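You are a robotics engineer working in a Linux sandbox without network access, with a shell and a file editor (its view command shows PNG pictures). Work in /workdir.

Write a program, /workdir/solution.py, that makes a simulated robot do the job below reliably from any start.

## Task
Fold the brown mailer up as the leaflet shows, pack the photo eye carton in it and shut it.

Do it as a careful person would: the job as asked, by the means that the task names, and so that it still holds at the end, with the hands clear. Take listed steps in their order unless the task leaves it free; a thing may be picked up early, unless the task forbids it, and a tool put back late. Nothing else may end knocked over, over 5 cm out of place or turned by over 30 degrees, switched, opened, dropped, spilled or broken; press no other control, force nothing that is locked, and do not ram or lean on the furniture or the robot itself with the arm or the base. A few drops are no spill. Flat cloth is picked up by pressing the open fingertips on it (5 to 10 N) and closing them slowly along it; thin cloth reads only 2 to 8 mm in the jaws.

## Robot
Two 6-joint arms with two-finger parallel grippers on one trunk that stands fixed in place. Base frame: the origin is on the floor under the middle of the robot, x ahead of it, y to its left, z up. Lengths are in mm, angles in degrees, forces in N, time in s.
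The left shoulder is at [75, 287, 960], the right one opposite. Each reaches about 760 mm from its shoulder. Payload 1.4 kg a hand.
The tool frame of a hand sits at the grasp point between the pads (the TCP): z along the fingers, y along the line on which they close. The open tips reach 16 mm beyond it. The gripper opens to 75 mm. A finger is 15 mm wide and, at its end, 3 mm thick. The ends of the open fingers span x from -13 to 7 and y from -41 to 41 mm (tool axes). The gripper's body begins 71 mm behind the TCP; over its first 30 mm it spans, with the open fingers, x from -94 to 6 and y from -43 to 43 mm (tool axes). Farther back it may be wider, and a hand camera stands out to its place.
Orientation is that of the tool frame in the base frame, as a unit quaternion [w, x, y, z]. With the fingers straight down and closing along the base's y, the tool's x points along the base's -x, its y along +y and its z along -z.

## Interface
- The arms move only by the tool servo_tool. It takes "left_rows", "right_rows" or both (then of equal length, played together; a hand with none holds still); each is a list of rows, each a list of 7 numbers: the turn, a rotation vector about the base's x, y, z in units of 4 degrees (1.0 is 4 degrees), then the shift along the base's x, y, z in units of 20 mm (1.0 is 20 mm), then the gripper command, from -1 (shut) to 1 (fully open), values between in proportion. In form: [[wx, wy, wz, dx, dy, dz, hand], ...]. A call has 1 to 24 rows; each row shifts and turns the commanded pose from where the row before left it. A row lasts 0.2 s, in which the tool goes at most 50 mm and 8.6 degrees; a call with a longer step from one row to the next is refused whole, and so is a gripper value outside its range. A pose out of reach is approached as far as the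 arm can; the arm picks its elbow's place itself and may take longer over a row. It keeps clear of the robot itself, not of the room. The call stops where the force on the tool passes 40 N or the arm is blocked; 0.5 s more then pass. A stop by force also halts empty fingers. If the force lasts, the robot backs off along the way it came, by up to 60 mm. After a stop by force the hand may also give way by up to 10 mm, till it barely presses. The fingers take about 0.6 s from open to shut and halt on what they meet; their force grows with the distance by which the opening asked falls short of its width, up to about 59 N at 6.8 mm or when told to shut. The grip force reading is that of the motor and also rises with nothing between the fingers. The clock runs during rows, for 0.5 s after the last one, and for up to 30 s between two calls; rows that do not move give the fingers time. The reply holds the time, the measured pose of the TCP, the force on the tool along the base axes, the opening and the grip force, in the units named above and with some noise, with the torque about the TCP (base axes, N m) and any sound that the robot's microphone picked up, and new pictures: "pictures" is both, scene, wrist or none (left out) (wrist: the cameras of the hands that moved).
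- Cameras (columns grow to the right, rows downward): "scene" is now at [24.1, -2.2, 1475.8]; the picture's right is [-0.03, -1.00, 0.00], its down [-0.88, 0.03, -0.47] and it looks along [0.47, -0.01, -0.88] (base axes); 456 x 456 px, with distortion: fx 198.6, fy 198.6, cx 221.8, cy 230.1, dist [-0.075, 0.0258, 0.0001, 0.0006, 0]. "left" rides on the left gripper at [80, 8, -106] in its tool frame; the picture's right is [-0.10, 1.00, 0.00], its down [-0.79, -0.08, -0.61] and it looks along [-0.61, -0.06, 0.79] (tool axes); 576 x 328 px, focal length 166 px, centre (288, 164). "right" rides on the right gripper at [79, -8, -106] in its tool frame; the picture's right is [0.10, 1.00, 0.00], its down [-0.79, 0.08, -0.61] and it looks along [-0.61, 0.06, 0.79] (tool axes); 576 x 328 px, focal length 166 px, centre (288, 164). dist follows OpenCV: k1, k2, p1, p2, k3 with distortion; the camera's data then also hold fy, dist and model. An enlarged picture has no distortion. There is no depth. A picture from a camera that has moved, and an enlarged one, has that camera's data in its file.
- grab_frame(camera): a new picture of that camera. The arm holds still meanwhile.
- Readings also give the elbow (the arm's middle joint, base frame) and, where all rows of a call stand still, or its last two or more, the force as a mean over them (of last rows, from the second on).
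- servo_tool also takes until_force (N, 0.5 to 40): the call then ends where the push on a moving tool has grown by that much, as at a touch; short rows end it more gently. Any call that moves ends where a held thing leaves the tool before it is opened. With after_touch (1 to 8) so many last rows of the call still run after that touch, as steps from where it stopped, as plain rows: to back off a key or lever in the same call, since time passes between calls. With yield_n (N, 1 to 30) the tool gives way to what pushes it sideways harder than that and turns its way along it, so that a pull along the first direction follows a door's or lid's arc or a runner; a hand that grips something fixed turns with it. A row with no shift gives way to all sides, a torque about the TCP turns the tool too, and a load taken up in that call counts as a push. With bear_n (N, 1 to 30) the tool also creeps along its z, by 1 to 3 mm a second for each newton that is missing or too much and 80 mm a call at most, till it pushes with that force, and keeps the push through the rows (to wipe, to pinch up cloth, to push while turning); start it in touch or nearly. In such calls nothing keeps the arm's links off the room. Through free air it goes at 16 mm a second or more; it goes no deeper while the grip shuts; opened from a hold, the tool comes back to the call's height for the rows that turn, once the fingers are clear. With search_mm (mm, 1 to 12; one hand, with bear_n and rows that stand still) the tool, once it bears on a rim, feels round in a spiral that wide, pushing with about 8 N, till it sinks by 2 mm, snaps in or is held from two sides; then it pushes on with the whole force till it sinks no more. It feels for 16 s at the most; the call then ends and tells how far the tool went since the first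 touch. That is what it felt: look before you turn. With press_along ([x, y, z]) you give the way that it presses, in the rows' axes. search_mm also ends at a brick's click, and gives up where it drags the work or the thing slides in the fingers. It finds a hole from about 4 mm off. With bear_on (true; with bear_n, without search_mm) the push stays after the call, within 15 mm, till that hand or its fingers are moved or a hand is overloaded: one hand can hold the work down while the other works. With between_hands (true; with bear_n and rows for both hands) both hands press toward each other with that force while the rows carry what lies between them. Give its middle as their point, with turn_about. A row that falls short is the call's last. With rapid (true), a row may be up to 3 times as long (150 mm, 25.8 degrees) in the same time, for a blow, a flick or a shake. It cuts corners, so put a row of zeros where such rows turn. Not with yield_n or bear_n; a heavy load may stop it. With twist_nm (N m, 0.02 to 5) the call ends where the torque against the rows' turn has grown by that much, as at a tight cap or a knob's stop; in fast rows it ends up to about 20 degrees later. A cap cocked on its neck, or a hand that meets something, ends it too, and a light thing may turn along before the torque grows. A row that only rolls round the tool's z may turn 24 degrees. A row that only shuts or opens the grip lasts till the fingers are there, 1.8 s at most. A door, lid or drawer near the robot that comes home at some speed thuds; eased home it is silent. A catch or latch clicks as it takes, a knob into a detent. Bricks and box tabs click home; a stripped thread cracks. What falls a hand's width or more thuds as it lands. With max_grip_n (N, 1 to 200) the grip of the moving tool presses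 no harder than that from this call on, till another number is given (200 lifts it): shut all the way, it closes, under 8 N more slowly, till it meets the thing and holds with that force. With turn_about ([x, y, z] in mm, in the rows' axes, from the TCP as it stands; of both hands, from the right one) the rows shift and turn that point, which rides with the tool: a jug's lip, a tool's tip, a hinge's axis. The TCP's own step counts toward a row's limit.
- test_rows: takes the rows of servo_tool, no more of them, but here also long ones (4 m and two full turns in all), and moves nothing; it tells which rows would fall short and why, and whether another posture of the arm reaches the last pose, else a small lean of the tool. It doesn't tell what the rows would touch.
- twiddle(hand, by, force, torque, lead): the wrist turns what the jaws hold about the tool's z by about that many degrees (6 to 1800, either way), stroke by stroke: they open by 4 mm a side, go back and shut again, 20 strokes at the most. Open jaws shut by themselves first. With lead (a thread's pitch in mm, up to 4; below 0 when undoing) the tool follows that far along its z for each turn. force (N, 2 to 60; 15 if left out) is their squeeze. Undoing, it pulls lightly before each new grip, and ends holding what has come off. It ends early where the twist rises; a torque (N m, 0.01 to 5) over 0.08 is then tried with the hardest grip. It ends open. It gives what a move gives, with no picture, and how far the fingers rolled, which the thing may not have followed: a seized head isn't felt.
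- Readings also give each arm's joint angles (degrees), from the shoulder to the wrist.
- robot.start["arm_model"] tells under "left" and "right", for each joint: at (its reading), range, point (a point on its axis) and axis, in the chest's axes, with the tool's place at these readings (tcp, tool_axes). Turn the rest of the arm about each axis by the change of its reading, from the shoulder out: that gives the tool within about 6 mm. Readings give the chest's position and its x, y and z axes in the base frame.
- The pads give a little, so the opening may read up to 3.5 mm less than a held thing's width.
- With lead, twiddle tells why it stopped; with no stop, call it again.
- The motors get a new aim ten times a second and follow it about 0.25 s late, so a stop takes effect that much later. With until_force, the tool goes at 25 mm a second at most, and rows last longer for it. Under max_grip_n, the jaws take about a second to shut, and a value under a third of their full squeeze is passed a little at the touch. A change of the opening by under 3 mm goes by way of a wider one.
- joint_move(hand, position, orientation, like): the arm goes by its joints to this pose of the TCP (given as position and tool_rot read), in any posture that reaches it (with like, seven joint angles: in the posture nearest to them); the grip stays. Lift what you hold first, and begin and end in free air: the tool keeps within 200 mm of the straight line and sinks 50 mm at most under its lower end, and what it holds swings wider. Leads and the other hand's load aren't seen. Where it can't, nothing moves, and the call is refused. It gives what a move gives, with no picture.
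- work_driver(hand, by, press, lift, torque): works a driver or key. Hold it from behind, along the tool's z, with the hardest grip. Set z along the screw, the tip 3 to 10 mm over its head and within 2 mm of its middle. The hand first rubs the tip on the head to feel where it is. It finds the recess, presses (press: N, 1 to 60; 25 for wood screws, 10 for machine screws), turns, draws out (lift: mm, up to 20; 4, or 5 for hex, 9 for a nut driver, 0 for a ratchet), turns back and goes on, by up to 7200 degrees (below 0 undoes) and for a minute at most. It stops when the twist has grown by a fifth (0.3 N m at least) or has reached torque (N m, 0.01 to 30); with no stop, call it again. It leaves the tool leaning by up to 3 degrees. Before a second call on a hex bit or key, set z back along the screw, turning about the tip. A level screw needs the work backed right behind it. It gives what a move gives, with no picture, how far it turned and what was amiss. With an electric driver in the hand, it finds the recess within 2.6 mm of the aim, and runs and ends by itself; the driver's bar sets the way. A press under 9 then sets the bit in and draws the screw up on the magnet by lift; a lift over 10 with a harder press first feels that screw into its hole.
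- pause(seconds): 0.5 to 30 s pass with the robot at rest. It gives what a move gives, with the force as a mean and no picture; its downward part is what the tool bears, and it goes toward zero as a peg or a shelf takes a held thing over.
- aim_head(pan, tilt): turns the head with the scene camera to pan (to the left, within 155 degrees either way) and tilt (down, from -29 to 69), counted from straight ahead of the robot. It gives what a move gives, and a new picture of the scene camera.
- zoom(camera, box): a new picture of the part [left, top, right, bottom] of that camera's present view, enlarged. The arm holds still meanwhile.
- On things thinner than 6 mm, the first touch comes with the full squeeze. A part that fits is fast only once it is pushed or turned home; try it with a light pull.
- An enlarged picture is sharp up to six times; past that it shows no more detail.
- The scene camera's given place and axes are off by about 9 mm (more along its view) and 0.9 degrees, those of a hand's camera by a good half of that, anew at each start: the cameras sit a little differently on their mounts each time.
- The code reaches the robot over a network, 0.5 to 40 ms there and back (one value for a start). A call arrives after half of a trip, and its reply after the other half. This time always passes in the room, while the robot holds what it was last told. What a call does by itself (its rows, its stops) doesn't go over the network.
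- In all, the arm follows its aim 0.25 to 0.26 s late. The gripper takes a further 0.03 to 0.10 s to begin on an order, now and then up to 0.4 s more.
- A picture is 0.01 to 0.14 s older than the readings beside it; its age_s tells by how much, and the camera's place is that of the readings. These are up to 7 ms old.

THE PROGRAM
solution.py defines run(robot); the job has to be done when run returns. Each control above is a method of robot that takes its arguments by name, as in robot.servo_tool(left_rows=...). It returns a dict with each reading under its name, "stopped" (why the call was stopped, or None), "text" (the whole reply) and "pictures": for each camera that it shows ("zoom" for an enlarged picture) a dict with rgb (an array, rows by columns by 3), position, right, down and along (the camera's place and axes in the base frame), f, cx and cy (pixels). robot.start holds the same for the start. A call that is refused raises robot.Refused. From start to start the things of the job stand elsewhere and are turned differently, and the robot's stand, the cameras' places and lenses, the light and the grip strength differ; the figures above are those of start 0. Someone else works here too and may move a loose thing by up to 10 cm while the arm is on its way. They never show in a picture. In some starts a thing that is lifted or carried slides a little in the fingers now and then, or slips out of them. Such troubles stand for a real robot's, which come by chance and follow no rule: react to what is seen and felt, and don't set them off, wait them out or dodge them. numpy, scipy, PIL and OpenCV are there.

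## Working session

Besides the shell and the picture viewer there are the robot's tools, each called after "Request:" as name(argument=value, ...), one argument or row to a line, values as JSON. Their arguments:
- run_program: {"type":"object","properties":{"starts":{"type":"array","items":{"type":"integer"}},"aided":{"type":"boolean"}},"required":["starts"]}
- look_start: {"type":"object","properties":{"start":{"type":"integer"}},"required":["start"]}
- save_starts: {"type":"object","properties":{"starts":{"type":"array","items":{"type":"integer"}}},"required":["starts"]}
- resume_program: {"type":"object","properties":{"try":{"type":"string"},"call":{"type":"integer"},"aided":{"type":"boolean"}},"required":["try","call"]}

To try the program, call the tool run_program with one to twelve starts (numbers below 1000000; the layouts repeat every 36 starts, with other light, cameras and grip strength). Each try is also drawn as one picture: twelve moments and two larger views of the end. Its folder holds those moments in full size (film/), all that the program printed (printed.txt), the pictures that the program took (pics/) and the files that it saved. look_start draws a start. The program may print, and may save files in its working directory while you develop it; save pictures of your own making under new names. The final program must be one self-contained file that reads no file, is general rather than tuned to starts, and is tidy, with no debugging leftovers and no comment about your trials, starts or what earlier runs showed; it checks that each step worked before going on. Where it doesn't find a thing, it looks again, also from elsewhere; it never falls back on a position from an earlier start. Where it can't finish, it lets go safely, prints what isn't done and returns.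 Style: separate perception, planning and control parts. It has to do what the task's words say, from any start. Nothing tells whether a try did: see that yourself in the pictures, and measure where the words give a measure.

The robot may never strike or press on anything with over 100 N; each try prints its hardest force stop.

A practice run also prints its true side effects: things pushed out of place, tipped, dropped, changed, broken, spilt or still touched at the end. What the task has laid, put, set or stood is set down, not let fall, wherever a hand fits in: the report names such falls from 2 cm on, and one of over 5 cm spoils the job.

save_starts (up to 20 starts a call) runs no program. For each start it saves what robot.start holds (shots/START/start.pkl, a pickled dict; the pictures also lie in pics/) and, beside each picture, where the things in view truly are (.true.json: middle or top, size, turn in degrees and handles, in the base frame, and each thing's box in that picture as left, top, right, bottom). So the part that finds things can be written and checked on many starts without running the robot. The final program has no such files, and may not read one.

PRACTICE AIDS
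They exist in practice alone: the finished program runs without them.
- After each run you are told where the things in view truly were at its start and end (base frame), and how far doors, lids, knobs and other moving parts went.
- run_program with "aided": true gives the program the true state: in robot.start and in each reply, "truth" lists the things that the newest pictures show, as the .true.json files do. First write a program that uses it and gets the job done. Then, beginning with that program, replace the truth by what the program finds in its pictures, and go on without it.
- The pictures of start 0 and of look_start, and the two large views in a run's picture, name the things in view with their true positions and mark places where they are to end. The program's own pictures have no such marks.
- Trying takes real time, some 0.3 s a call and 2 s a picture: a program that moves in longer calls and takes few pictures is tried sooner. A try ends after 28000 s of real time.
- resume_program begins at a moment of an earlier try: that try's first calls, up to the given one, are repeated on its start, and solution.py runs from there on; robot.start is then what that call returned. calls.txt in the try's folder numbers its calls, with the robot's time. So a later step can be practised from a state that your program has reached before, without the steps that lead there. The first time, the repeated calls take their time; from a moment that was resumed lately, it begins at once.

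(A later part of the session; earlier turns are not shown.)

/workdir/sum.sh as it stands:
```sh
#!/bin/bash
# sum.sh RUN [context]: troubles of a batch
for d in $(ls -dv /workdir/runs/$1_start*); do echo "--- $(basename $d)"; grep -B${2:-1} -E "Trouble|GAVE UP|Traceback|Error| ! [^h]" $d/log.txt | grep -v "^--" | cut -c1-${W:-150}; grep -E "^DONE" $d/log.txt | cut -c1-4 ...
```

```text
truly, at the start (base frame, mm): brown mailer middle [263.0, 36.0, 731.0], turned -35.0 degrees; photo eye carton middle [553.0, -154.0, 743.0], turned -144.0 degrees; brown mailer inside top [265.0, 39.0, 733.0], turned -35.0 degrees; brown mailer right front ear middle [309.0, -97.0, 731.0], turned to -0.0 degrees (shut 90.0, open 0.0); brown mailer right inner wall middle [409.0, -67.0, 731.0], turned to 0.0 degrees (shut 90.0, open 0.0); brown mailer right wall top middle [385.0, -50.0, 731.0], turned to 0.0 degrees (shut 90.0, open 0.0); brown mailer right outer wall middle [361.0, -33.0, 731.0], turned to -0.0 degrees (shut 90.0, open 0.0); brown mailer right back ear middle [404.0, 37.0, 731.0], turned to 0.0 degrees (shut 90.0, open 0.0); brown mailer back wall middle [311.0, 104.0, 731.0], turned to -0.0 degrees (shut 90.0, open 0.0); brown mailer front wall middle [215.0, -31.0, 731.0], turned to 0.0 degrees (shut 90.0, open 0.0); brown mailer left back ear middle [217.0, 169.0, 731.0], turned to 0.0 degrees (shut 90.0, open 0.0); brown mailer left outer wall middle [165.0, 105.0, 731.0], turned to -0.0 degrees (shut 90.0, open 0.0); brown mailer left wall top middle [141.0, 123.0, 731.0], turned to 0.0 degrees (shut 90.0, open 0.0); brown mailer lid middle [358.0, 170.0, 731.0], turned to -0.0 degrees (shut 90.0, open 0.0); brown mailer left lid wing middle [276.0, 230.0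, 731.0], turned to 0.0 degrees (shut 90.0, open 0.0); limit switch carton middle [615.0, -49.0, 743.0], turned 48.0 degrees
truly, at the end (base frame, mm): brown mailer middle [375.0, 66.0, 731.0], turned -84.0 degrees; photo eye carton middle [377.0, 50.0, 746.0], turned -83.0 degrees; brown mailer left wall top middle [365.0, 156.0, 785.0], turned to 83.5 degrees (shut 90.0, open 0.0); brown mailer left front ear middle [331.0, 152.0, 759.0], turned to 89.4 degrees (shut 90.0, open 0.0); brown mailer left outer wall middle [365.0, 159.0, 758.0], turned to 89.5 degrees (shut 90.0, open 0.0); brown mailer left inner wall middle [366.0, 152.0, 759.0], turned to 95.7 degrees (shut 90.0, open 0.0); brown mailer left lid wing middle [366.0, 148.0, 763.0], turned to 88.8 degrees (shut 90.0, open 0.0); brown mailer left back ear middle [396.0, 159.0, 756.0], turned to 89.5 degrees (shut 90.0, open 0.0); leaflet middle [625.0, 359.0, 863.0], turned -38.0 degrees
truly, parts that move: brown mailer right front ear turns from 90 (shut) to 0 (open) degrees: -0 at the start, -16.7 to 157.2 on the way, 89.4 at the end; brown mailer right inner wall turns from 90 (shut) to 0 (open) degrees: 0 at the start, 0 to 109.3 on the way, 94 at the end; brown mailer right wall top turns from 90 (shut) to 0 (open) degrees: 0 at the start, 0 to 99.3 on the way, 85.2 at the end; brown mailer right outer wall turns from 90 (shut) to 0 (open) degrees: -0 at the start, -0 to 90.5 on the way, 89.5 at the end; brown mailer right back ear turns from 90 (shut) to 0 (open) degrees: 0 at the start, -11.9 to 155.8 on the way, 89.4 at the end; brown mailer back wall turns from 90 (shut) to 0 (open) degrees: -0 at the start, -0.2 to 148.2 on the way, 91.4 at the end; brown mailer front wall turns from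 90 (shut) to 0 (open) degrees: 0 at the start, -0.5 to 142.7 on the way, 84 at the end; brown mailer left back ear turns from 90 (shut) to 0 (open) degrees: 0 at the start, -23.9 to 150.7 on the way, 89.5 at the end

start 47: the program ran to its end; ended at 819 s after 458 calls; force stops 0; side effects: none; picture: runs/130_start47/film.png
truly, at the start (base frame, mm): brown mailer middle [360.0, -55.0, 731.0], turned -55.0 degrees; photo eye carton middle [531.0, -270.0, 743.0], turned 168.0 degrees; brown mailer inside top [363.0, -53.0, 733.0], turned -55.0 degrees; brown mailer left wall top middle [273.0, 67.0, 731.0], turned to 0.0 degrees (shut 90.0, open 0.0); brown mailer left outer wall middle [290.0, 43.0, 731.0], turned to -0.0 degrees (shut 90.0, open 0.0); brown mailer left inner wall middle [256.0, 91.0, 731.0], turned to 0.0 degrees (shut 90.0, open 0.0); brown mailer left front ear middle [227.0, -8.0, 731.0], turned to -0.0 degrees (shut 90.0, open 0.0); brown mailer left back ear middle [360.0, 86.0, 731.0], turned to 0.0 degrees (shut 90.0, open 0.0); brown mailer front wall middle [292.0, -103.0, 731.0], turned to 0.0 degrees (shut 90.0, open 0.0); brown mailer back wall middle [428.0, -7.0, 731.0], turned to -0.0 degrees (shut 90.0, open 0.0); brown mailer left lid wing middle [437.0, 123.0, 731.0], turned to 0.0 degrees (shut 90.0, open 0.0); brown mailer lid middle [494.0, 40.0, 731.0], turned to -0.0 degrees (shut 90.0, open 0.0); brown mailer right outer wall middle [429.0, -153.0, 731.0], turned to -0.0 degrees (shut 90.0, open 0.0); brown mailer right front ear middle [359.0, -196.0, 731.0], turned to -0.0 degrees (shut 90.0, open 0.0); brown mailer right back ear middle [493.0, -101.0, 731.0], turned to 0.0 degrees (shut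 90.0, open 0.0); brown mailer right wall top middle [446.0, -177.0, 731.0], turned to 0.0 degrees (shut 90.0, open 0.0)
truly, at the end (base frame, mm): brown mailer middle [362.0, 2.0, 731.0], turned -88.0 degrees; photo eye carton middle [366.0, 1.0, 746.0], turned -89.0 degrees; brown mailer inside top [366.0, 2.0, 733.0], turned -88.0 degrees; brown mailer right lid wing middle [417.0, -98.0, 841.0], turned to 0.9 degrees (shut 90.0, open 0.0); brown mailer right wall top middle [365.0, -88.0, 784.0], turned to 92.9 degrees (shut 90.0, open 0.0); brown mailer right front ear middle [332.0, -89.0, 757.0], turned to 89.5 degrees (shut 90.0, open 0.0); brown mailer right outer wall middle [365.0, -92.0, 758.0], turned to 89.5 degrees (shut 90.0, open 0.0); brown mailer right inner wall middle [365.0, -84.0, 758.0], turned to 86.3 degrees (shut 90.0, open 0.0); brown mailer right back ear middle [396.0, -87.0, 756.0], turned to 89.5 degrees (shut 90.0, open 0.0); brown mailer left lid wing middle [398.0, 98.0, 840.0], turned to 47.8 degrees (shut 90.0, open 0.0); leaflet middle [609.0, 299.0, 863.0], turned -38.0 degrees
truly, parts that move: brown mailer left wall top turns from 90 (shut) to 0 (open) degrees: 0 at the start, 0 to 99 on the way, 82.7 at the end; brown mailer left outer wall turns from 90 (shut) to 0 (open) degrees: -0 at the start, -0 to 90.5 on the way, 89.5 at the end; brown mailer left inner wall turns from 90 (shut) to 0 (open) degrees: 0 at the start, 0 to 111.4 on the way, 96.5 at the end; brown mailer left front ear turns from 90 (shut) to 0 (open) degrees: -0 at the start, -32.3 to 155.7 on the way, 89.5 at the end; brown mailer left back ear turns from 90 (shut) to 0 (open) degrees: 0 at the start, -28.6 to 147 on the way, 89.5 at the end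; brown mailer front wall turns from 90 (shut) to 0 (open) degrees: 0 at the start, -4.3 to 148.6 on the way, 88.1 at the end; brown mailer back wall turns from 90 (shut) to 0 (open) degrees: -0 at the start, -0.2 to 149.8 on the way, 91.4 at the end; brown mailer left lid wing turns from 90 (shut) to 0 (open) degrees: 0 at the start, -0.1 to 93.6 on the way, 47.8 at the end

start 49: the program ran to its end; ended at 1073 s after 585 calls; force stops 0; side effects: none; picture: runs/130_start49/film.png
truly, at the start (base frame, mm): brown mailer middle [393.0, 168.0, 731.0], turned -80.0 degrees; photo eye carton middle [558.0, -59.0, 743.0], turned -128.0 degrees; brown mailer inside top [397.0, 168.0, 733.0], turned -80.0 degrees; brown mailer left front ear middle [293.0, 267.0, 731.0], turned to -0.0 degrees (shut 90.0, open 0.0); brown mailer front wall middle [312.0, 154.0, 731.0], turned to 0.0 degrees (shut 90.0, open 0.0); brown mailer left outer wall middle [373.0, 286.0, 731.0], turned to -0.0 degrees (shut 90.0, open 0.0); brown mailer left wall top middle [368.0, 315.0, 731.0], turned to 0.0 degrees (shut 90.0, open 0.0); brown mailer left inner wall middle [363.0, 344.0, 731.0], turned to 0.0 degrees (shut 90.0, open 0.0); brown mailer left back ear middle [454.0, 295.0, 731.0], turned to 0.0 degrees (shut 90.0, open 0.0); brown mailer back wall middle [475.0, 182.0, 731.0], turned to -0.0 degrees (shut 90.0, open 0.0); brown mailer right front ear middle [332.0, 41.0, 731.0], turned to -0.0 degrees (shut 90.0, open 0.0); brown mailer right outer wall middle [414.0, 49.0, 731.0], turned to -0.0 degrees (shut 90.0, open 0.0); brown mailer right wall top middle [419.0, 20.0, 731.0], turned to 0.0 degrees (shut 90.0, open 0.0); brown mailer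 left lid wing middle [540.0, 296.0, 731.0], turned to 0.0 degrees (shut 90.0, open 0.0); brown mailer right back ear middle [493.0, 69.0, 731.0], turned to 0.0 degrees (shut 90.0, open 0.0); brown mailer lid middle [556.0, 196.0, 731.0], turned to -0.0 degrees (shut 90.0, open 0.0)
truly, at the end (base frame, mm): brown mailer middle [388.0, 116.0, 731.0], turned -86.0 degrees; photo eye carton middle [388.0, 99.0, 746.0], turned -86.0 degrees; brown mailer inside top [392.0, 117.0, 733.0], turned -86.0 degrees; leaflet middle [503.0, 535.0, 863.0], turned -27.0 degrees; brown mailer left wall top middle [382.0, 206.0, 784.0], turned to 93.2 degrees (shut 90.0, open 0.0); brown mailer left front ear middle [349.0, 204.0, 758.0], turned to 89.5 degrees (shut 90.0, open 0.0); brown mailer left outer wall middle [382.0, 210.0, 758.0], turned to 89.5 degrees (shut 90.0, open 0.0); brown mailer left inner wall middle [383.0, 203.0, 758.0], turned to 86.1 degrees (shut 90.0, open 0.0); brown mailer left lid wing middle [383.0, 198.0, 763.0], turned to 89.3 degrees (shut 90.0, open 0.0); brown mailer left back ear middle [413.0, 208.0, 756.0], turned to 89.5 degrees (shut 90.0, open 0.0); brown mailer front wall middle [330.0, 113.0, 758.0], turned to 87.4 degrees (shut 90.0, open 0.0); brown mailer tuck flap middle [334.0, 113.0, 757.0], turned to 88.5 degrees (shut 90.0, open 0.0); brown mailer lid middle [388.0, 116.0, 782.0], turned to 90.9 degrees (shut 90.0, open 0.0)
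truly, parts that move: brown mailer left front ear turns from 90 (shut) to 0 (open) degrees: -0 at the start, -19.8 to 157.2 on the way, 89.5 at the end; brown mailer front wall turns from 90 (shut) to 0 (open) degrees: 0 at the start, -5.5 to 144.2 on the way, 87.4 at the end; brown mailer left outer wall turns from 90 (shut) to 0 (open) degrees: -0 at the start, -0 to 90.5 on the way, 89.5 at the end; brown mailer left wall top turns from 90 (shut) to 0 (open) degrees: 0 at the start, 0 to 112.3 on the way, 93.2 at the end; brown mailer left inner wall turns from 90 (shut) to 0 (open) degrees: 0 at the start, -5.4 to 111.2 on the way, 86.1 at the end; brown mailer left back ear turns from 90 (shut) to 0 (open) degrees: 0 at the start, -33.4 to 153.4 on the way, 89.5 at the end; brown mailer back wall turns from 90 (shut) to 0 (open) degrees: -0 at the start, -0 to 151 on the way, 91.4 at the end; brown mailer right front ear turns from 90 (shut) to 0 (open) degrees: -0 at the start, -19.8 to 158.9 on the way, 89.5 at the end

start 40: the program ran to its end; ended at 367 s after 212 calls; force stops 1, the hardest at 40 N; side effects: none; picture: runs/130_start40/film.png
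truly, at the start (base frame, mm): brown mailer middle [377.0, 166.0, 731.0], turned -13.0 degrees; photo eye carton middle [664.0, -98.0, 743.0], turned 39.0 degrees; brown mailer inside top [378.0, 170.0, 733.0], turned -13.0 degrees; brown mailer back wall middle [395.0, 247.0, 731.0], turned to -0.0 degrees (shut 90.0, open 0.0); brown mailer lid middle [413.0, 326.0, 731.0], turned to -0.0 degrees (shut 90.0, open 0.0); brown mailer left back ear middle [283.0, 271.0, 731.0], turned to 0.0 degrees (shut 90.0, open 0.0); brown mailer left lid wing middle [315.0, 349.0, 731.0], turned to 0.0 degrees (shut 90.0, open 0.0); brown mailer left outer wall middle [260.0, 192.0, 731.0], turned to -0.0 degrees (shut 90.0, open 0.0); brown mailer left wall top middle [231.0, 199.0, 731.0], turned to 0.0 degrees (shut 90.0, open 0.0); brown mailer right back ear middle [507.0, 220.0, 731.0], turned to 0.0 degrees (shut 90.0, open 0.0); brown mailer tuck flap middle [430.0, 402.0, 731.0], turned to -0.0 degrees (shut 90.0, open 0.0); brown mailer right lid wing middle [512.0, 305.0, 731.0], turned to 0.0 degrees (shut 90.0, open 0.0); brown mailer left inner wall middle [202.0, 205.0, 731.0], turned to 0.0 degrees (shut 90.0, open 0.0); brown mailer front wall middle [359.0, 85.0, 731.0], turned to 0.0 degrees (shut 90.0, open 0.0); brown mailer right outer wall middle [494.0, 139.0, 731.0], turned to -0.0 degrees (shut 90.0, open 0.0); brown mailer left front ear middle [247.0, 111.0, 731.0], turned to -0.0 degrees (shut 90.0, open 0.0)
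truly, at the end (base frame, mm): brown mailer middle [420.0, 84.0, 731.0], turned -41.0 degrees; photo eye carton middle [664.0, -98.0, 743.0], turned 39.0 degrees; brown mailer inside top [422.0, 87.0, 733.0], turned -41.0 degrees; brown mailer left lid wing middle [396.0, 211.0, 838.0], turned to 0.4 degrees (shut 90.0, open 0.0); brown mailer left inner wall middle [284.0, 202.0, 732.0], turned to -0.0 degrees (shut 90.0, open 0.0); brown mailer left back ear middle [378.0, 210.0, 755.0], turned to -13.2 degrees (shut 90.0, open 0.0); brown mailer left wall top middle [306.0, 182.0, 732.0], turned to 0.1 degrees (shut 90.0, open 0.0); brown mailer left outer wall middle [329.0, 163.0, 732.0], turned to 0.1 degrees (shut 90.0, open 0.0); brown mailer tuck flap middle [483.0, 157.0, 913.0], turned to 0.2 degrees (shut 90.0, open 0.0); brown mailer left front ear middle [287.0, 106.0, 753.0], turned to -0.1 degrees (shut 90.0, open 0.0); brown mailer lid middle [472.0, 145.0, 837.0], turned to 0.1 degrees (shut 90.0, open 0.0)
truly, parts that move: brown mailer back wall turns from 90 (shut) to 0 (open) degrees: -0 at the start, -0.1 to 149.8 on the way, 77.3 at the end; brown mailer lid turns from 90 (shut) to 0 (open) degrees: -0 at the start, -0 to 3.8 on the way, 0.1 at the end; brown mailer left back ear turns from 90 (shut) to 0 (open) degrees: 0 at the start, -28 to 0.1 on the way, -13.2 at the end; brown mailer left lid wing turns from 90 (shut) to 0 (open) degrees: 0 at the start, 0 to 0.4 on the way, 0.4 at the end; brown mailer left outer wall turns from 90 (shut) to 0 (open) degrees: -0 at the start, -0 to 0.4 on the way, 0.1 at the end; brown mailer left wall top turns from 90 (shut) to 0 (open) degrees: 0 at the start, 0 to 0.2 on the way, 0.1 at the end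; brown mailer right back ear turns from 90 (shut) to 0 (open) degrees: 0 at the start, -13.4 to 2 on the way, -13.3 at the end; brown mailer tuck flap turns from 90 (shut) to 0 (open) degrees: -0 at the start, -0 to 0.3 on the way, 0.2 at the end

start 43: the program ran to its end; ended at 912 s after 514 calls; force stops 0; side effects: none; picture: runs/130_start43/film.png
truly, at the start (base frame, mm): brown mailer middle [396.0, 133.0, 731.0], turned -56.0 degrees; photo eye carton middle [572.0, -61.0, 743.0], turned 79.0 degrees; brown mailer inside top [399.0, 135.0, 733.0], turned -56.0 degrees; brown mailer left front ear middle [264.0, 182.0, 731.0], turned to -0.0 degrees (shut 90.0, open 0.0); brown mailer left outer wall middle [329.0, 232.0, 731.0], turned to -0.0 degrees (shut 90.0, open 0.0); brown mailer left wall top middle [312.0, 257.0, 731.0], turned to 0.0 degrees (shut 90.0, open 0.0); brown mailer front wall middle [327.0, 87.0, 731.0], turned to 0.0 degrees (shut 90.0, open 0.0); brown mailer left inner wall middle [295.0, 281.0, 731.0], turned to 0.0 degrees (shut 90.0, open 0.0); brown mailer left back ear middle [399.0, 274.0, 731.0], turned to 0.0 degrees (shut 90.0, open 0.0); brown mailer back wall middle [465.0, 179.0, 731.0], turned to -0.0 degrees (shut 90.0, open 0.0); brown mailer right front ear middle [392.0, -8.0, 731.0], turned to -0.0 degrees (shut 90.0, open 0.0); brown mailer right outer wall middle [463.0, 33.0, 731.0], turned to -0.0 degrees (shut 90.0, open 0.0); brown mailer left lid wing middle [476.0, 310.0, 731.0], turned to 0.0 degrees (shut 90.0, open 0.0); brown mailer lid middle [532.0, 225.0, 731.0], turned to -0.0 degrees (shut 90.0, open 0.0); brown mailer right wall top middle [480.0, 9.0, 731.0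], turned to 0.0 degrees (shut 90.0, open 0.0); brown mailer right back ear middle [528.0, 84.0, 731.0], turned to 0.0 degrees (shut 90.0, open 0.0)
truly, at the end (base frame, mm): brown mailer middle [401.0, 39.0, 731.0], turned -91.0 degrees; brown mailer inside top [405.0, 39.0, 733.0], turned -91.0 degrees; leaflet middle [629.0, 506.0, 863.0], turned -49.0 degrees; brown mailer left front ear middle [370.0, 130.0, 758.0], turned to 89.5 degrees (shut 90.0, open 0.0); brown mailer left wall top middle [403.0, 129.0, 785.0], turned to 84.9 degrees (shut 90.0, open 0.0); brown mailer left outer wall middle [403.0, 132.0, 758.0], turned to 89.5 degrees (shut 90.0, open 0.0); brown mailer left inner wall middle [403.0, 125.0, 759.0], turned to 94.3 degrees (shut 90.0, open 0.0); brown mailer left lid wing middle [403.0, 121.0, 763.0], turned to 88.8 degrees (shut 90.0, open 0.0); brown mailer left back ear middle [434.0, 128.0, 756.0], turned to 89.5 degrees (shut 90.0, open 0.0)
truly, parts that move: brown mailer left front ear turns from 90 (shut) to 0 (open) degrees: -0 at the start, -13.1 to 153.4 on the way, 89.5 at the end; brown mailer left outer wall turns from 90 (shut) to 0 (open) degrees: -0 at the start, -0 to 90.5 on the way, 89.5 at the end; brown mailer left wall top turns from 90 (shut) to 0 (open) degrees: 0 at the start, 0 to 99.1 on the way, 84.9 at the end; brown mailer front wall turns from 90 (shut) to 0 (open) degrees: 0 at the start, -3.3 to 141.3 on the way, 87.6 at the end; brown mailer left inner wall turns from 90 (shut) to 0 (open) degrees: 0 at the start, 0 to 108.4 on the way, 94.3 at the end; brown mailer left back ear turns from 90 (shut) to 0 (open) degrees: 0 at the start, -28.3 to 151.3 on the way, 89.5 at the end; brown mailer back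 wall turns from 90 (shut) to 0 (open) degrees: -0 at the start, -0.2 to 149.8 on the way, 91.4 at the end; brown mailer right front ear turns from 90 (shut) to 0 (open) degrees: -0 at the start, -13.1 to 154.9 on the way, 89.5 at the end

start 48: the program ran to its end; ended at 828 s after 466 calls; force stops 0; side effects: none; picture: runs/130_start48/film.png
truly, at the start (base frame, mm): brown mailer middle [262.0, 99.0, 731.0], turned -25.0 degrees; photo eye carton middle [528.0, -119.0, 743.0], turned -109.0 degrees; brown mailer inside top [264.0, 102.0, 733.0], turned -25.0 degrees; brown mailer back wall middle [297.0, 174.0, 731.0], turned to -0.0 degrees (shut 90.0, open 0.0); brown mailer right back ear middle [401.0, 125.0, 731.0], turned to 0.0 degrees (shut 90.0, open 0.0); brown mailer lid middle [331.0, 248.0, 731.0], turned to -0.0 degrees (shut 90.0, open 0.0); brown mailer right outer wall middle [371.0, 48.0, 731.0], turned to -0.0 degrees (shut 90.0, open 0.0); brown mailer left back ear middle [193.0, 221.0, 731.0], turned to 0.0 degrees (shut 90.0, open 0.0); brown mailer right lid wing middle [424.0, 207.0, 731.0], turned to 0.0 degrees (shut 90.0, open 0.0); brown mailer front wall middle [228.0, 24.0, 731.0], turned to 0.0 degrees (shut 90.0, open 0.0); brown mailer left outer wall middle [153.0, 149.0, 731.0], turned to -0.0 degrees (shut 90.0, open 0.0); brown mailer right wall top middle [398.0, 36.0, 731.0], turned to 0.0 degrees (shut 90.0, open 0.0); brown mailer left lid wing middle [240.0, 292.0, 731.0], turned to 0.0 degrees (shut 90.0, open 0.0); brown mailer right front ear middle [332.0, -24.0, 731.0], turned to -0.0 degrees (shut 90.0, open 0.0); brown mailer right inner wall middle [425.0, 23.0, 731.0], turned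 to 0.0 degrees (shut 90.0, open 0.0); brown mailer tuck flap middle [364.0, 318.0, 731.0], turned to -0.0 degrees (shut 90.0, open 0.0)
truly, at the end (base frame, mm): brown mailer middle [371.0, 35.0, 731.0], turned -92.0 degrees; brown mailer inside top [375.0, 35.0, 733.0], turned -92.0 degrees; leaflet middle [603.0, 387.0, 863.0], turned -50.0 degrees; brown mailer left front ear middle [340.0, 126.0, 759.0], turned to 89.5 degrees (shut 90.0, open 0.0); brown mailer left wall top middle [374.0, 125.0, 784.0], turned to 92.3 degrees (shut 90.0, open 0.0); brown mailer right wall top middle [369.0, -55.0, 785.0], turned to 83.4 degrees (shut 90.0, open 0.0); brown mailer right front ear middle [335.0, -54.0, 759.0], turned to 89.4 degrees (shut 90.0, open 0.0); brown mailer left outer wall middle [374.0, 129.0, 758.0], turned to 89.5 degrees (shut 90.0, open 0.0); brown mailer right outer wall middle [369.0, -58.0, 758.0], turned to 89.5 degrees (shut 90.0, open 0.0); brown mailer left inner wall middle [374.0, 122.0, 758.0], turned to 88.0 degrees (shut 90.0, open 0.0)
truly, parts that move: brown mailer back wall turns from 90 (shut) to 0 (open) degrees: -0 at the start, -0.1 to 150.6 on the way, 91.4 at the end; brown mailer right back ear turns from 90 (shut) to 0 (open) degrees: 0 at the start, -17.7 to 152.4 on the way, 89.5 at the end; brown mailer lid turns from 90 (shut) to 0 (open) degrees: -0 at the start, -38 to 91 on the way, 90.9 at the end; brown mailer right outer wall turns from 90 (shut) to 0 (open) degrees: -0 at the start, -0 to 90.5 on the way, 89.5 at the end; brown mailer left back ear turns from 90 (shut) to 0 (open) degrees: 0 at the start, -30.3 to 148 on the way, 89.5 at the end; brown mailer right lid wing turns from 90 (shut) to 0 (open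) degrees: 0 at the start, -1.5 to 172 on the way, 89.7 at the end; brown mailer front wall turns from 90 (shut) to 0 (open) degrees: 0 at the start, -4.2 to 141.8 on the way, 84.9 at the end; brown mailer left outer wall turns from 90 (shut) to 0 (open) degrees: -0 at the start, -0 to 90.5 on the way, 89.5 at the end

start 51: the program ran to its end; ended at 613 s after 320 calls; force stops 1, the hardest at 40 N; side effects: none; picture: runs/130_start51/film.png
truly, at the start (base frame, mm): brown mailer middle [346.0, 192.0, 731.0], turned -65.0 degrees; photo eye carton middle [676.0, -93.0, 743.0], turned -143.0 degrees; brown mailer inside top [349.0, 193.0, 733.0], turned -65.0 degrees; brown mailer left outer wall middle [295.0, 301.0, 731.0], turned to -0.0 degrees (shut 90.0, open 0.0); brown mailer left wall top middle [283.0, 328.0, 731.0], turned to 0.0 degrees (shut 90.0, open 0.0); brown mailer left back ear middle [372.0, 330.0, 731.0], turned to 0.0 degrees (shut 90.0, open 0.0); brown mailer left inner wall middle [271.0, 354.0, 731.0], turned to 0.0 degrees (shut 90.0, open 0.0); brown mailer left front ear middle [224.0, 262.0, 731.0], turned to -0.0 degrees (shut 90.0, open 0.0); brown mailer back wall middle [421.0, 227.0, 731.0], turned to -0.0 degrees (shut 90.0, open 0.0); brown mailer left lid wing middle [454.0, 353.0, 731.0], turned to 0.0 degrees (shut 90.0, open 0.0); brown mailer front wall middle [271.0, 157.0, 731.0], turned to 0.0 degrees (shut 90.0, open 0.0); brown mailer lid middle [495.0, 261.0, 731.0], turned to -0.0 degrees (shut 90.0, open 0.0); brown mailer tuck flap middle [566.0, 293.0, 731.0], turned to -0.0 degrees (shut 90.0, open 0.0); brown mailer right back ear middle [468.0, 122.0, 731.0], turned to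 0.0 degrees (shut 90.0, open 0.0); brown mailer right outer wall middle [396.0, 83.0, 731.0], turned to -0.0 degrees (shut 90.0, open 0.0); brown mailer right lid wing middle [538.0, 169.0, 731.0], turned to 0.0 degrees (shut 90.0, open 0.0)
truly, at the end (base frame, mm): brown mailer middle [418.0, 33.0, 731.0], turned -58.0 degrees; photo eye carton middle [676.0, -93.0, 743.0], turned -143.0 degrees; brown mailer inside top [422.0, 36.0, 733.0], turned -58.0 degrees; brown mailer left inner wall middle [343.0, 154.0, 802.0], turned to 1.4 degrees (shut 90.0, open 0.0); brown mailer left lid wing middle [432.0, 161.0, 838.0], turned to 0.5 degrees (shut 90.0, open 0.0); brown mailer left wall top middle [350.0, 142.0, 776.0], turned to 10.3 degrees (shut 90.0, open 0.0); brown mailer left outer wall middle [360.0, 127.0, 752.0], turned to 50.9 degrees (shut 90.0, open 0.0); brown mailer left back ear middle [400.0, 134.0, 761.0], turned to 77.7 degrees (shut 90.0, open 0.0); brown mailer right front ear middle [426.0, -97.0, 756.0], turned to -6.4 degrees (shut 90.0, open 0.0); brown mailer left front ear middle [338.0, 94.0, 760.0], turned to 80.3 degrees (shut 90.0, open 0.0)
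truly, parts that move: brown mailer left outer wall turns from 90 (shut) to 0 (open) degrees: -0 at the start, -0 to 90.5 on the way, 50.9 at the end; brown mailer left wall top turns from 90 (shut) to 0 (open) degrees: 0 at the start, 0 to 24.8 on the way, 10.3 at the end; brown mailer left back ear turns from 90 (shut) to 0 (open) degrees: 0 at the start, -31 to 152.7 on the way, 77.7 at the end; brown mailer left inner wall turns from 90 (shut) to 0 (open) degrees: 0 at the start, -1.4 to 9.4 on the way, 1.4 at the end; brown mailer left front ear turns from 90 (shut) to 0 (open) degrees: -0 at the start, -19.6 to 155.3 on the way, 80.3 at the end; brown mailer back wall turns from 90 (shut) to 0 (open) degrees: -0 at the start, -0.1 to 150.8 on the way, 78.3 at the end; brown mailer left lid wing turns from 90 (shut) to 0 (open) degrees: 0 at the start, -1.9 to 2.5 on the way, 0.5 at the end; brown mailer front wall turns from 90 (shut) to 0 (open) degrees: 0 at the start, -6.6 to 143.7 on the way, 82.1 at the end

start 52: the program ran to its end; ended at 864 s after 491 calls; force stops 0; side effects: none; picture: runs/130_start52/film.png
truly, at the start (base frame, mm): brown mailer middle [370.0, 98.0, 731.0], turned -34.0 degrees; photo eye carton middle [521.0, -144.0, 743.0], turned 138.0 degrees; brown mailer inside top [372.0, 101.0, 733.0], turned -34.0 degrees; brown mailer left back ear middle [320.0, 230.0, 731.0], turned to 0.0 degrees (shut 90.0, open 0.0); brown mailer left lid wing middle [377.0, 292.0, 731.0], turned to 0.0 degrees (shut 90.0, open 0.0); brown mailer left outer wall middle [270.0, 165.0, 731.0], turned to -0.0 degrees (shut 90.0, open 0.0); brown mailer left wall top middle [245.0, 181.0, 731.0], turned to 0.0 degrees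 (shut 90.0, open 0.0); brown mailer back wall middle [416.0, 167.0, 731.0], turned to -0.0 degrees (shut 90.0, open 0.0); brown mailer left inner wall middle [221.0, 197.0, 731.0], turned to 0.0 degrees (shut 90.0, open 0.0); brown mailer lid middle [461.0, 235.0, 731.0], turned to -0.0 degrees (shut 90.0, open 0.0); brown mailer left front ear middle [229.0, 94.0, 731.0], turned to -0.0 degrees (shut 90.0, open 0.0); brown mailer tuck flap middle [504.0, 299.0, 731.0], turned to -0.0 degrees (shut 90.0, open 0.0); brown mailer front wall middle [324.0, 29.0, 731.0], turned to 0.0 degrees (shut 90.0, open 0.0); brown mailer right back ear middle [510.0, 102.0, 731.0], turned to 0.0 degrees (shut 90.0, open 0.0); brown mailer right lid wing middle [546.0, 180.0, 731.0], turned to 0.0 degrees (shut 90.0, open 0.0); brown mailer right outer wall middle [469.0, 31.0, 731.0], turned to -0.0 degrees (shut 90.0, open 0.0)
truly, at the end (base frame, mm): brown mailer middle [409.0, 54.0, 731.0], turned -89.0 degrees; brown mailer inside top [413.0, 54.0, 733.0], turned -89.0 degrees; brown mailer left front ear middle [375.0, 143.0, 758.0], turned to 89.5 degrees (shut 90.0, open 0.0); brown mailer left wall top middle [407.0, 144.0, 785.0], turned to 83.3 degrees (shut 90.0, open 0.0); brown mailer left outer wall middle [407.0, 148.0, 758.0], turned to 89.5 degrees (shut 90.0, open 0.0); brown mailer left inner wall middle [407.0, 140.0, 759.0], turned to 95.8 degrees (shut 90.0, open 0.0); brown mailer left lid wing middle [407.0, 136.0, 763.0], turned to 90.9 degrees (shut 90.0, open 0.0); brown mailer left back ear middle [439.0, 145.0, 756.0], turned to 89.5 degrees (shut 90.0, open 0.0); leaflet middle [663.0, 458.0, 863.0], turned -45.0 degrees
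truly, parts that move: brown mailer left back ear turns from 90 (shut) to 0 (open) degrees: 0 at the start, -27.9 to 151.9 on the way, 89.5 at the end; brown mailer left lid wing turns from 90 (shut) to 0 (open) degrees: 0 at the start, 0 to 172 on the way, 90.9 at the end; brown mailer left outer wall turns from 90 (shut) to 0 (open) degrees: -0 at the start, -0 to 90.5 on the way, 89.5 at the end; brown mailer left wall top turns from 90 (shut) to 0 (open) degrees: 0 at the start, 0 to 99.1 on the way, 83.3 at the end; brown mailer back wall turns from 90 (shut) to 0 (open) degrees: -0 at the start, -0.2 to 149.6 on the way, 91.4 at the end; brown mailer left inner wall turns from 90 (shut) to 0 (open) degrees: 0 at the start, 0 to 110.9 on the way, 95.8 at the end; brown mailer lid turns from 90 (shut) to 0 (open) degrees: -0 at the start, -39 to 91 on the way, 90.9 at the end; brown mailer left front ear turns from 90 (shut) to 0 (open) degrees: -0 at the start, -22.3 to 155.6 on the way, 89.5 at the end

start 37: the program ran to its end; ended at 867 s after 505 calls; force stops 0; side effects: none; picture: runs/130_start37/film.png
truly, at the start (base frame, mm): brown mailer middle [435.0, 113.0, 731.0], turned -81.0 degrees; photo eye carton middle [650.0, -155.0, 743.0], turned 32.0 degrees; brown mailer inside top [439.0, 113.0, 733.0], turned -81.0 degrees; brown mailer left front ear middle [337.0, 214.0, 731.0], turned to -0.0 degrees (shut 90.0, open 0.0); brown mailer front wall middle [353.0, 100.0, 731.0], turned to 0.0 degrees (shut 90.0, open 0.0); brown mailer left outer wall middle [417.0, 231.0, 731.0], turned to -0.0 degrees (shut 90.0, open 0.0); brown mailer left wall top middle [413.0, 261.0, 731.0], turned to 0.0 degrees (shut 90.0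, open 0.0); brown mailer left inner wall middle [408.0, 290.0, 731.0], turned to 0.0 degrees (shut 90.0, open 0.0); brown mailer right front ear middle [371.0, -13.0, 731.0], turned to -0.0 degrees (shut 90.0, open 0.0); brown mailer left back ear middle [499.0, 238.0, 731.0], turned to 0.0 degrees (shut 90.0, open 0.0); brown mailer back wall middle [517.0, 125.0, 731.0], turned to -0.0 degrees (shut 90.0, open 0.0); brown mailer right outer wall middle [453.0, -6.0, 731.0], turned to -0.0 degrees (shut 90.0, open 0.0); brown mailer right wall top middle [457.0, -35.0, 731.0], turned to 0.0 degrees (shut 90.0, open 0.0); brown mailer right inner wall middle [462.0, -64.0, 731.0], turned to 0.0 degrees (shut 90.0, open 0.0); brown mailer right back ear middle [533.0, 12.0, 731.0], turned to 0.0 degrees (shut 90.0, open 0.0); brown mailer left lid wing middle [584.0, 237.0, 731.0], turned to 0.0 degrees (shut 90.0, open 0.0)
truly, at the end (base frame, mm): brown mailer middle [382.0, 124.0, 731.0], turned -92.0 degrees; brown mailer inside top [386.0, 124.0, 733.0], turned -92.0 degrees; brown mailer left front ear middle [352.0, 215.0, 758.0], turned to 89.5 degrees (shut 90.0, open 0.0); brown mailer left wall top middle [385.0, 214.0, 785.0], turned to 86.2 degrees (shut 90.0, open 0.0); brown mailer left outer wall middle [385.0, 217.0, 758.0], turned to 89.5 degrees (shut 90.0, open 0.0); brown mailer left inner wall middle [385.0, 210.0, 759.0], turned to 93.0 degrees (shut 90.0, open 0.0); brown mailer left lid wing middle [385.0, 203.0, 763.0], turned to 98.5 degrees (shut 90.0, open 0.0); brown mailer left back ear middle [416.0, 213.0, 756.0], turned to 89.5 degrees (shut 90.0, open 0.0); brown mailer front wall middle [324.0, 126.0, 758.0], turned to 86.2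 degrees (shut 90.0, open 0.0); brown mailer tuck flap middle [328.0, 126.0, 757.0], turned to 88.5 degrees (shut 90.0, open 0.0); brown mailer lid middle [382.0, 124.0, 782.0], turned to 90.9 degrees (shut 90.0, open 0.0)
truly, parts that move: brown mailer left front ear turns from 90 (shut) to 0 (open) degrees: -0 at the start, -12.4 to 155.5 on the way, 89.5 at the end; brown mailer front wall turns from 90 (shut) to 0 (open) degrees: 0 at the start, -6.4 to 140.8 on the way, 86.2 at the end; brown mailer left outer wall turns from 90 (shut) to 0 (open) degrees: -0 at the start, -0 to 90.5 on the way, 89.5 at the end; brown mailer left wall top turns from 90 (shut) to 0 (open) degrees: 0 at the start, 0 to 99.4 on the way, 86.2 at the end; brown mailer left inner wall turns from 90 (shut) to 0 (open) degrees: 0 at the start, 0 to 108.4 on the way, 93 at the end; brown mailer right front ear turns from 90 (shut) to 0 (open) degrees: -0 at the start, -12.4 to 158 on the way, 89.5 at the end; brown mailer left back ear turns from 90 (shut) to 0 (open) degrees: 0 at the start, -33.7 to 151.9 on the way, 89.5 at the end; brown mailer back wall turns from 90 (shut) to 0 (open) degrees: -0 at the start, -0 to 150.9 on the way, 91.4 at the end
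```

```bash
cd /workdir; r=$(ls -dt runs/* | head -1 | sed -E 's/runs\/([0-9]+)_.*/\1/'); echo $r; ./sum.sh $r
```

```text
130
--- 130_start37
#333 look fold_wing 0.93 err[-0.6  1.7]0.1 mv[1. 2.]-2 Lw50/?
Trouble in the step "fold the left wing": the wing sticks out.
#403 look fold_wing 0.91 err[-0.7  1.3]0.4 mv[ 1. -1.]-0 Rw75/72
Trouble in the step "fold the right wing": the wing sticks out.
DONE track 7.0 raise_back:l32 calls 505 real 1124s cpu 78s sim 867s 

--- 130_start38
#379 look fold_wing 0.96 err[-0.6  0.9]0.1 mv[ 1. -0.]1 Rw76/74
Trouble in the step "fold the right wing": the wing sticks out.
DONE track 9.0 calls 473 real 1098s cpu 86s sim 840s 

--- 130_start40
#172 look raise_front 0.85 err[-0.3  0.3]-0.0 mv[2. 3.]5 F125/126
   #174 ! stopped in row 4 (right hand): the force on the tool passed its limit at 40 N (the readings are from after the
Trouble in the step "stand the front wall up": the arm was stopped: stopped in row 4 (right hand): the force on the tool passed its limit at 40 N (the
#195 look pinch_front 0.65 err[0.8 2.1]-0.8 mv[  3. -21.]0 F92/96
Trouble in the step "stand the front wall up": the front wall is not between the fingers.
#210 look pinch_front 0.41 0.69 err[-0.3  0.5]0.0 mv[ -0. -11.]-4 F60/58
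Trouble in the step "stand the front wall up": the front wall is not between the fingers.
GAVE UP stand the front wall up Lo=0 Lt=0 Li=-0 B=77 lid=0 flap=0 Lw=0 Rw=1 LF=-0 LB=-13 RB=-13 Ro=0 Rt=0 F=58 RF=1 Ri=0
track 3.0 calls 212 real 524s cpu 60s sim 367s 

--- 130_start41
#213 look lock_side 0.86 err[0.4 1.2]-0.2 mv[ 1. -3.]-0 Lo20/?
   #215 ! left hand out of reach, approached as far as the arm can: row 1 (row 1: the arm would meet the robot's body; s
Trouble in the step "lock the side wall on the left": the arm was stopped: it came too near to the robot.
#231 look pinch_front 0.71 err[-0.   1.1]-0.0 mv[ -0. -12.]0 F91/91 Lo19/11
   #232 ! left hand out of reach, approached as far as the arm can: row 19 (row 19: the arm would meet the robot's body;
Trouble in the step "lock the side wall on the left": the arm was stopped: it came too near to the robot.
#248 look pinch_front 0.73 err[-0.1  1. ]0.1 mv[ 0. -8.]-0 F88/91 Lo14/7
Trouble in the step "lock the side wall on the left": the front wall is not between the fingers.
GAVE UP lock the side wall on the left Lo=12 Lt=1 Li=0 Lw=1 LF=79 LB=74 Ro=0 Rt=0 F=82 B=73 lid=-0 RF=-6 RB=-15 Rw=1 Ri=-0 flap=-0
track 3.0 raise_back:l33 calls 250 real 680s cpu 84s sim 470s 

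--- 130_start42
#365 look fold_wing 0.92 err[-1.1  0.9]-0.3 mv[1. 5.]-3 Lw53/?
Trouble in the step "fold the left wing": the wing sticks out.
#426 look fold_wing 0.89 err[-0.7  1.1]-0.2 mv[ 1. -1.]1 Rw80/84
Trouble in the step "fold the right wing": the wing sticks out.
DONE track 4.0 calls 526 real 1251s cpu 121s sim 928s 

--- 130_start43
#364 look fold_wing 0.94 err[-0.9  1.6]0.3 mv[-0.  1.]-2 Lw60/?
Trouble in the step "fold the left wing": the wing sticks out.
#418 look fold_wing 0.88 err[-0.9  1.7]0.3 mv[ 0. -2.]0 Rw58/?
Trouble in the step "fold the right wing": the wing sticks out.
DONE track 8.0 calls 514 real 1215s cpu 95s sim 912s 

--- 130_start45
DONE track 7.0 raise_back:l32 calls 452 real 1131s cpu 91s sim 828s 

--- 130_start47
#298 look lock_side 0.62 err[-0.5  1.8]-0.2 mv[-1. -0.]1 B89/89 RF81/? RB81/? Ro46/47 Rt43/57 Ri62/5
Trouble in the step "lock the side wall on the right": the tabs have not clicked home.
#397 look fold_wing -0.18 -0.04 0.94 err[-0.3  1.4]-0.2 mv[31. -6.]-1 Lw1/?
Trouble in the step "fold the left wing": the wing sticks out.
#431 look fold_wing 0.93 err[-0.9  1.5]-0.4 mv[-1. -1.]1 Lw51/?
Trouble in the step "fold the left wing": the wing sticks out.
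#456 look fold_wing 0.92 err[-0.9  1.5]-0.3 mv[ 2. -7.]4 Lw51/?
Trouble in the step "fold the left wing": the wing sticks out.
GAVE UP fold the left wing Li=96 Ro=90 Rt=93 Ri=86 F=88 RF=90 Lo=90 Lt=83 B=91 lid=2 Lw=48 LF=90 LB=90 RB=90 flap=-1 Rw=1
track 4.0 calls 458 real 1018s cpu 60s sim 819s 

--- 130_start48
#260 look lock_side 0.42 0.39 0.46 0.48 err[-1.4  1.4]0.8 mv[-2. -7.]1 Ro11/?
Trouble in the step "lock the side wall on the right": the side wall is not creased.
DONE track 9.0 raise_back:l33 calls 466 real 1162s cpu 107s sim 828s 

--- 130_start49
#237 look lock_side 0.77 err[0.2 0.5]-0.5 mv[12.  2.]-2 B81/80 LF81/? LB81/? Lo35/36 Lt48/64 Li62/2
Trouble in the step "lock the side wall on the left": the tabs have not clicked home.
#279 look lock_side 0.75 err[0.2 0.1]-0.2 mv[2. 2.]-0 B79/79 LF81/84 LB81/? Lo51/51 Li62/0
Trouble in the step "lock the side wall on the left": the tabs have not clicked home.
#426 look fold_wing 0.77 err[-0.5  1.2]-0.2 mv[ 3. -6.]3 Lw47/?
Trouble in the step "fold the left wing": the wing sticks out.
#485 look fold_wing 0.88 err[-0.5  1.1]0.0 mv[ 1. -1.]-0 Rw55/?
Trouble in the step "fold the right wing": the wing sticks out.
DONE track 8.0 raise_back:l33 calls 585 real 1449s cpu 112s sim 1073s 

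--- 130_start51
#205 look lock_side 0.37 0.44 0.47 0.40 err[2.  4.2]-2.4 mv[ 5. -4.]-1 Lo14/10
   #222 ! stopped in row 5 (left hand): the force on the tool passed its limit at 40 N (the readings are from after the 
Trouble in the step "lock the side wall on the left": the arm was stopped: stopped in row 5 (left hand): the force on the tool passed its limit at 40 
#275 look lock_side 0.62 err[-0.4  1. ]-0.2 mv[2. 0.]-1 B82/81 LF80/84 LB80/? Lo11/51 Lt43/10 Li65/1
Trouble in the step "lock the side wall on the left": the tabs have not clicked home.
#316 look lock_side 0.65 err[-0.3  0.8]-0.3 mv[1. 1.]-1 B80/78 LF80/85 LB81/? Lo11/51 Lt43/10 Li66/1
Trouble in the step "lock the side wall on the left": the tabs have not clicked home.
GAVE UP lock the side wall on the left Lo=51 Lt=10 Li=1 F=82 B=78 lid=-1 flap=-0 Lw=0 LF=80 LB=78 Ro=0 Rt=0 Ri=0 Rw=1 RF=-6 RB=-13
track 9.0 raise_back:l35 calls 320 real 888s cpu 86s sim 613s 

--- 130_start52
#354 look fold_wing 0.94 err[-0.8  0.7]-0.1 mv[1. 1.]-1 Lw56/?
Trouble in the step "fold the left wing": the wing sticks out.
DONE track 7.0 calls 491 real 1152s cpu 86s sim 864s 
```

```bash
cd /workdir
for s in 37 38 40 41 42 43 45 47 48 49 51 52; do echo "s$s: $(grep -E 'click|== .*(lock_side)|^places' runs/130_start$s/log.txt | sed -E 's/ t[0-9]+$//; s/== //; s/ +/ /g; s/! heard://; s/Trouble.*/TROUBLE/; s/^places.* ([-0-9.]+)$/m\1/' | tr '\n' ';')"; done
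```

```text
s37: m0.7;m0.7;#198 lock_side_l; #214  click, click;#248 lock_side_r; #265  click, click;
s38: m0.4;m1.5;m1.5;#207 lock_side_l; #224  click, click;#256 lock_side_r; #272  click, click;
s40: m0.6;m0.6;
s41: m0.6;m1.1;m1.1;#210 lock_side_l;
s42: m0.1;m0.5;m0.5;m0.5;#227 lock_side_l; #245  click, click;#280 lock_side_r; #297  click, click;
s43: m0.7;m1.3;m1.3;#218 lock_side_l; #236  click, click;#271 lock_side_r; #288  click, click;
s45: m0.1;m1.5;m1.5;#206 lock_side_l; #222  click, click;#254 lock_side_r; #271  click, click;
s47: m0.9;#206 lock_side_l; #229  click, click;#263 lock_side_r;TROUBLE; #322  click, click;
s48: m-0.2;m0.2;m0.2;m0.2;#205 lock_side_l; #221  click, click;#254 lock_side_r; #289  click, click;
s49: m-0.4;m0.7;m0.7;m0.7;#206 lock_side_l;TROUBLE;TROUBLE; #305  click, click;#339 lock_side_r; #357  click, click;
s51: m0.7;m0.7;#199 lock_side_l;TROUBLE;TROUBLE;
s52: m-0.2;m1.4;m1.4;#209 lock_side_l; #227  click, click;#259 lock_side_r; #276  click, click;
```

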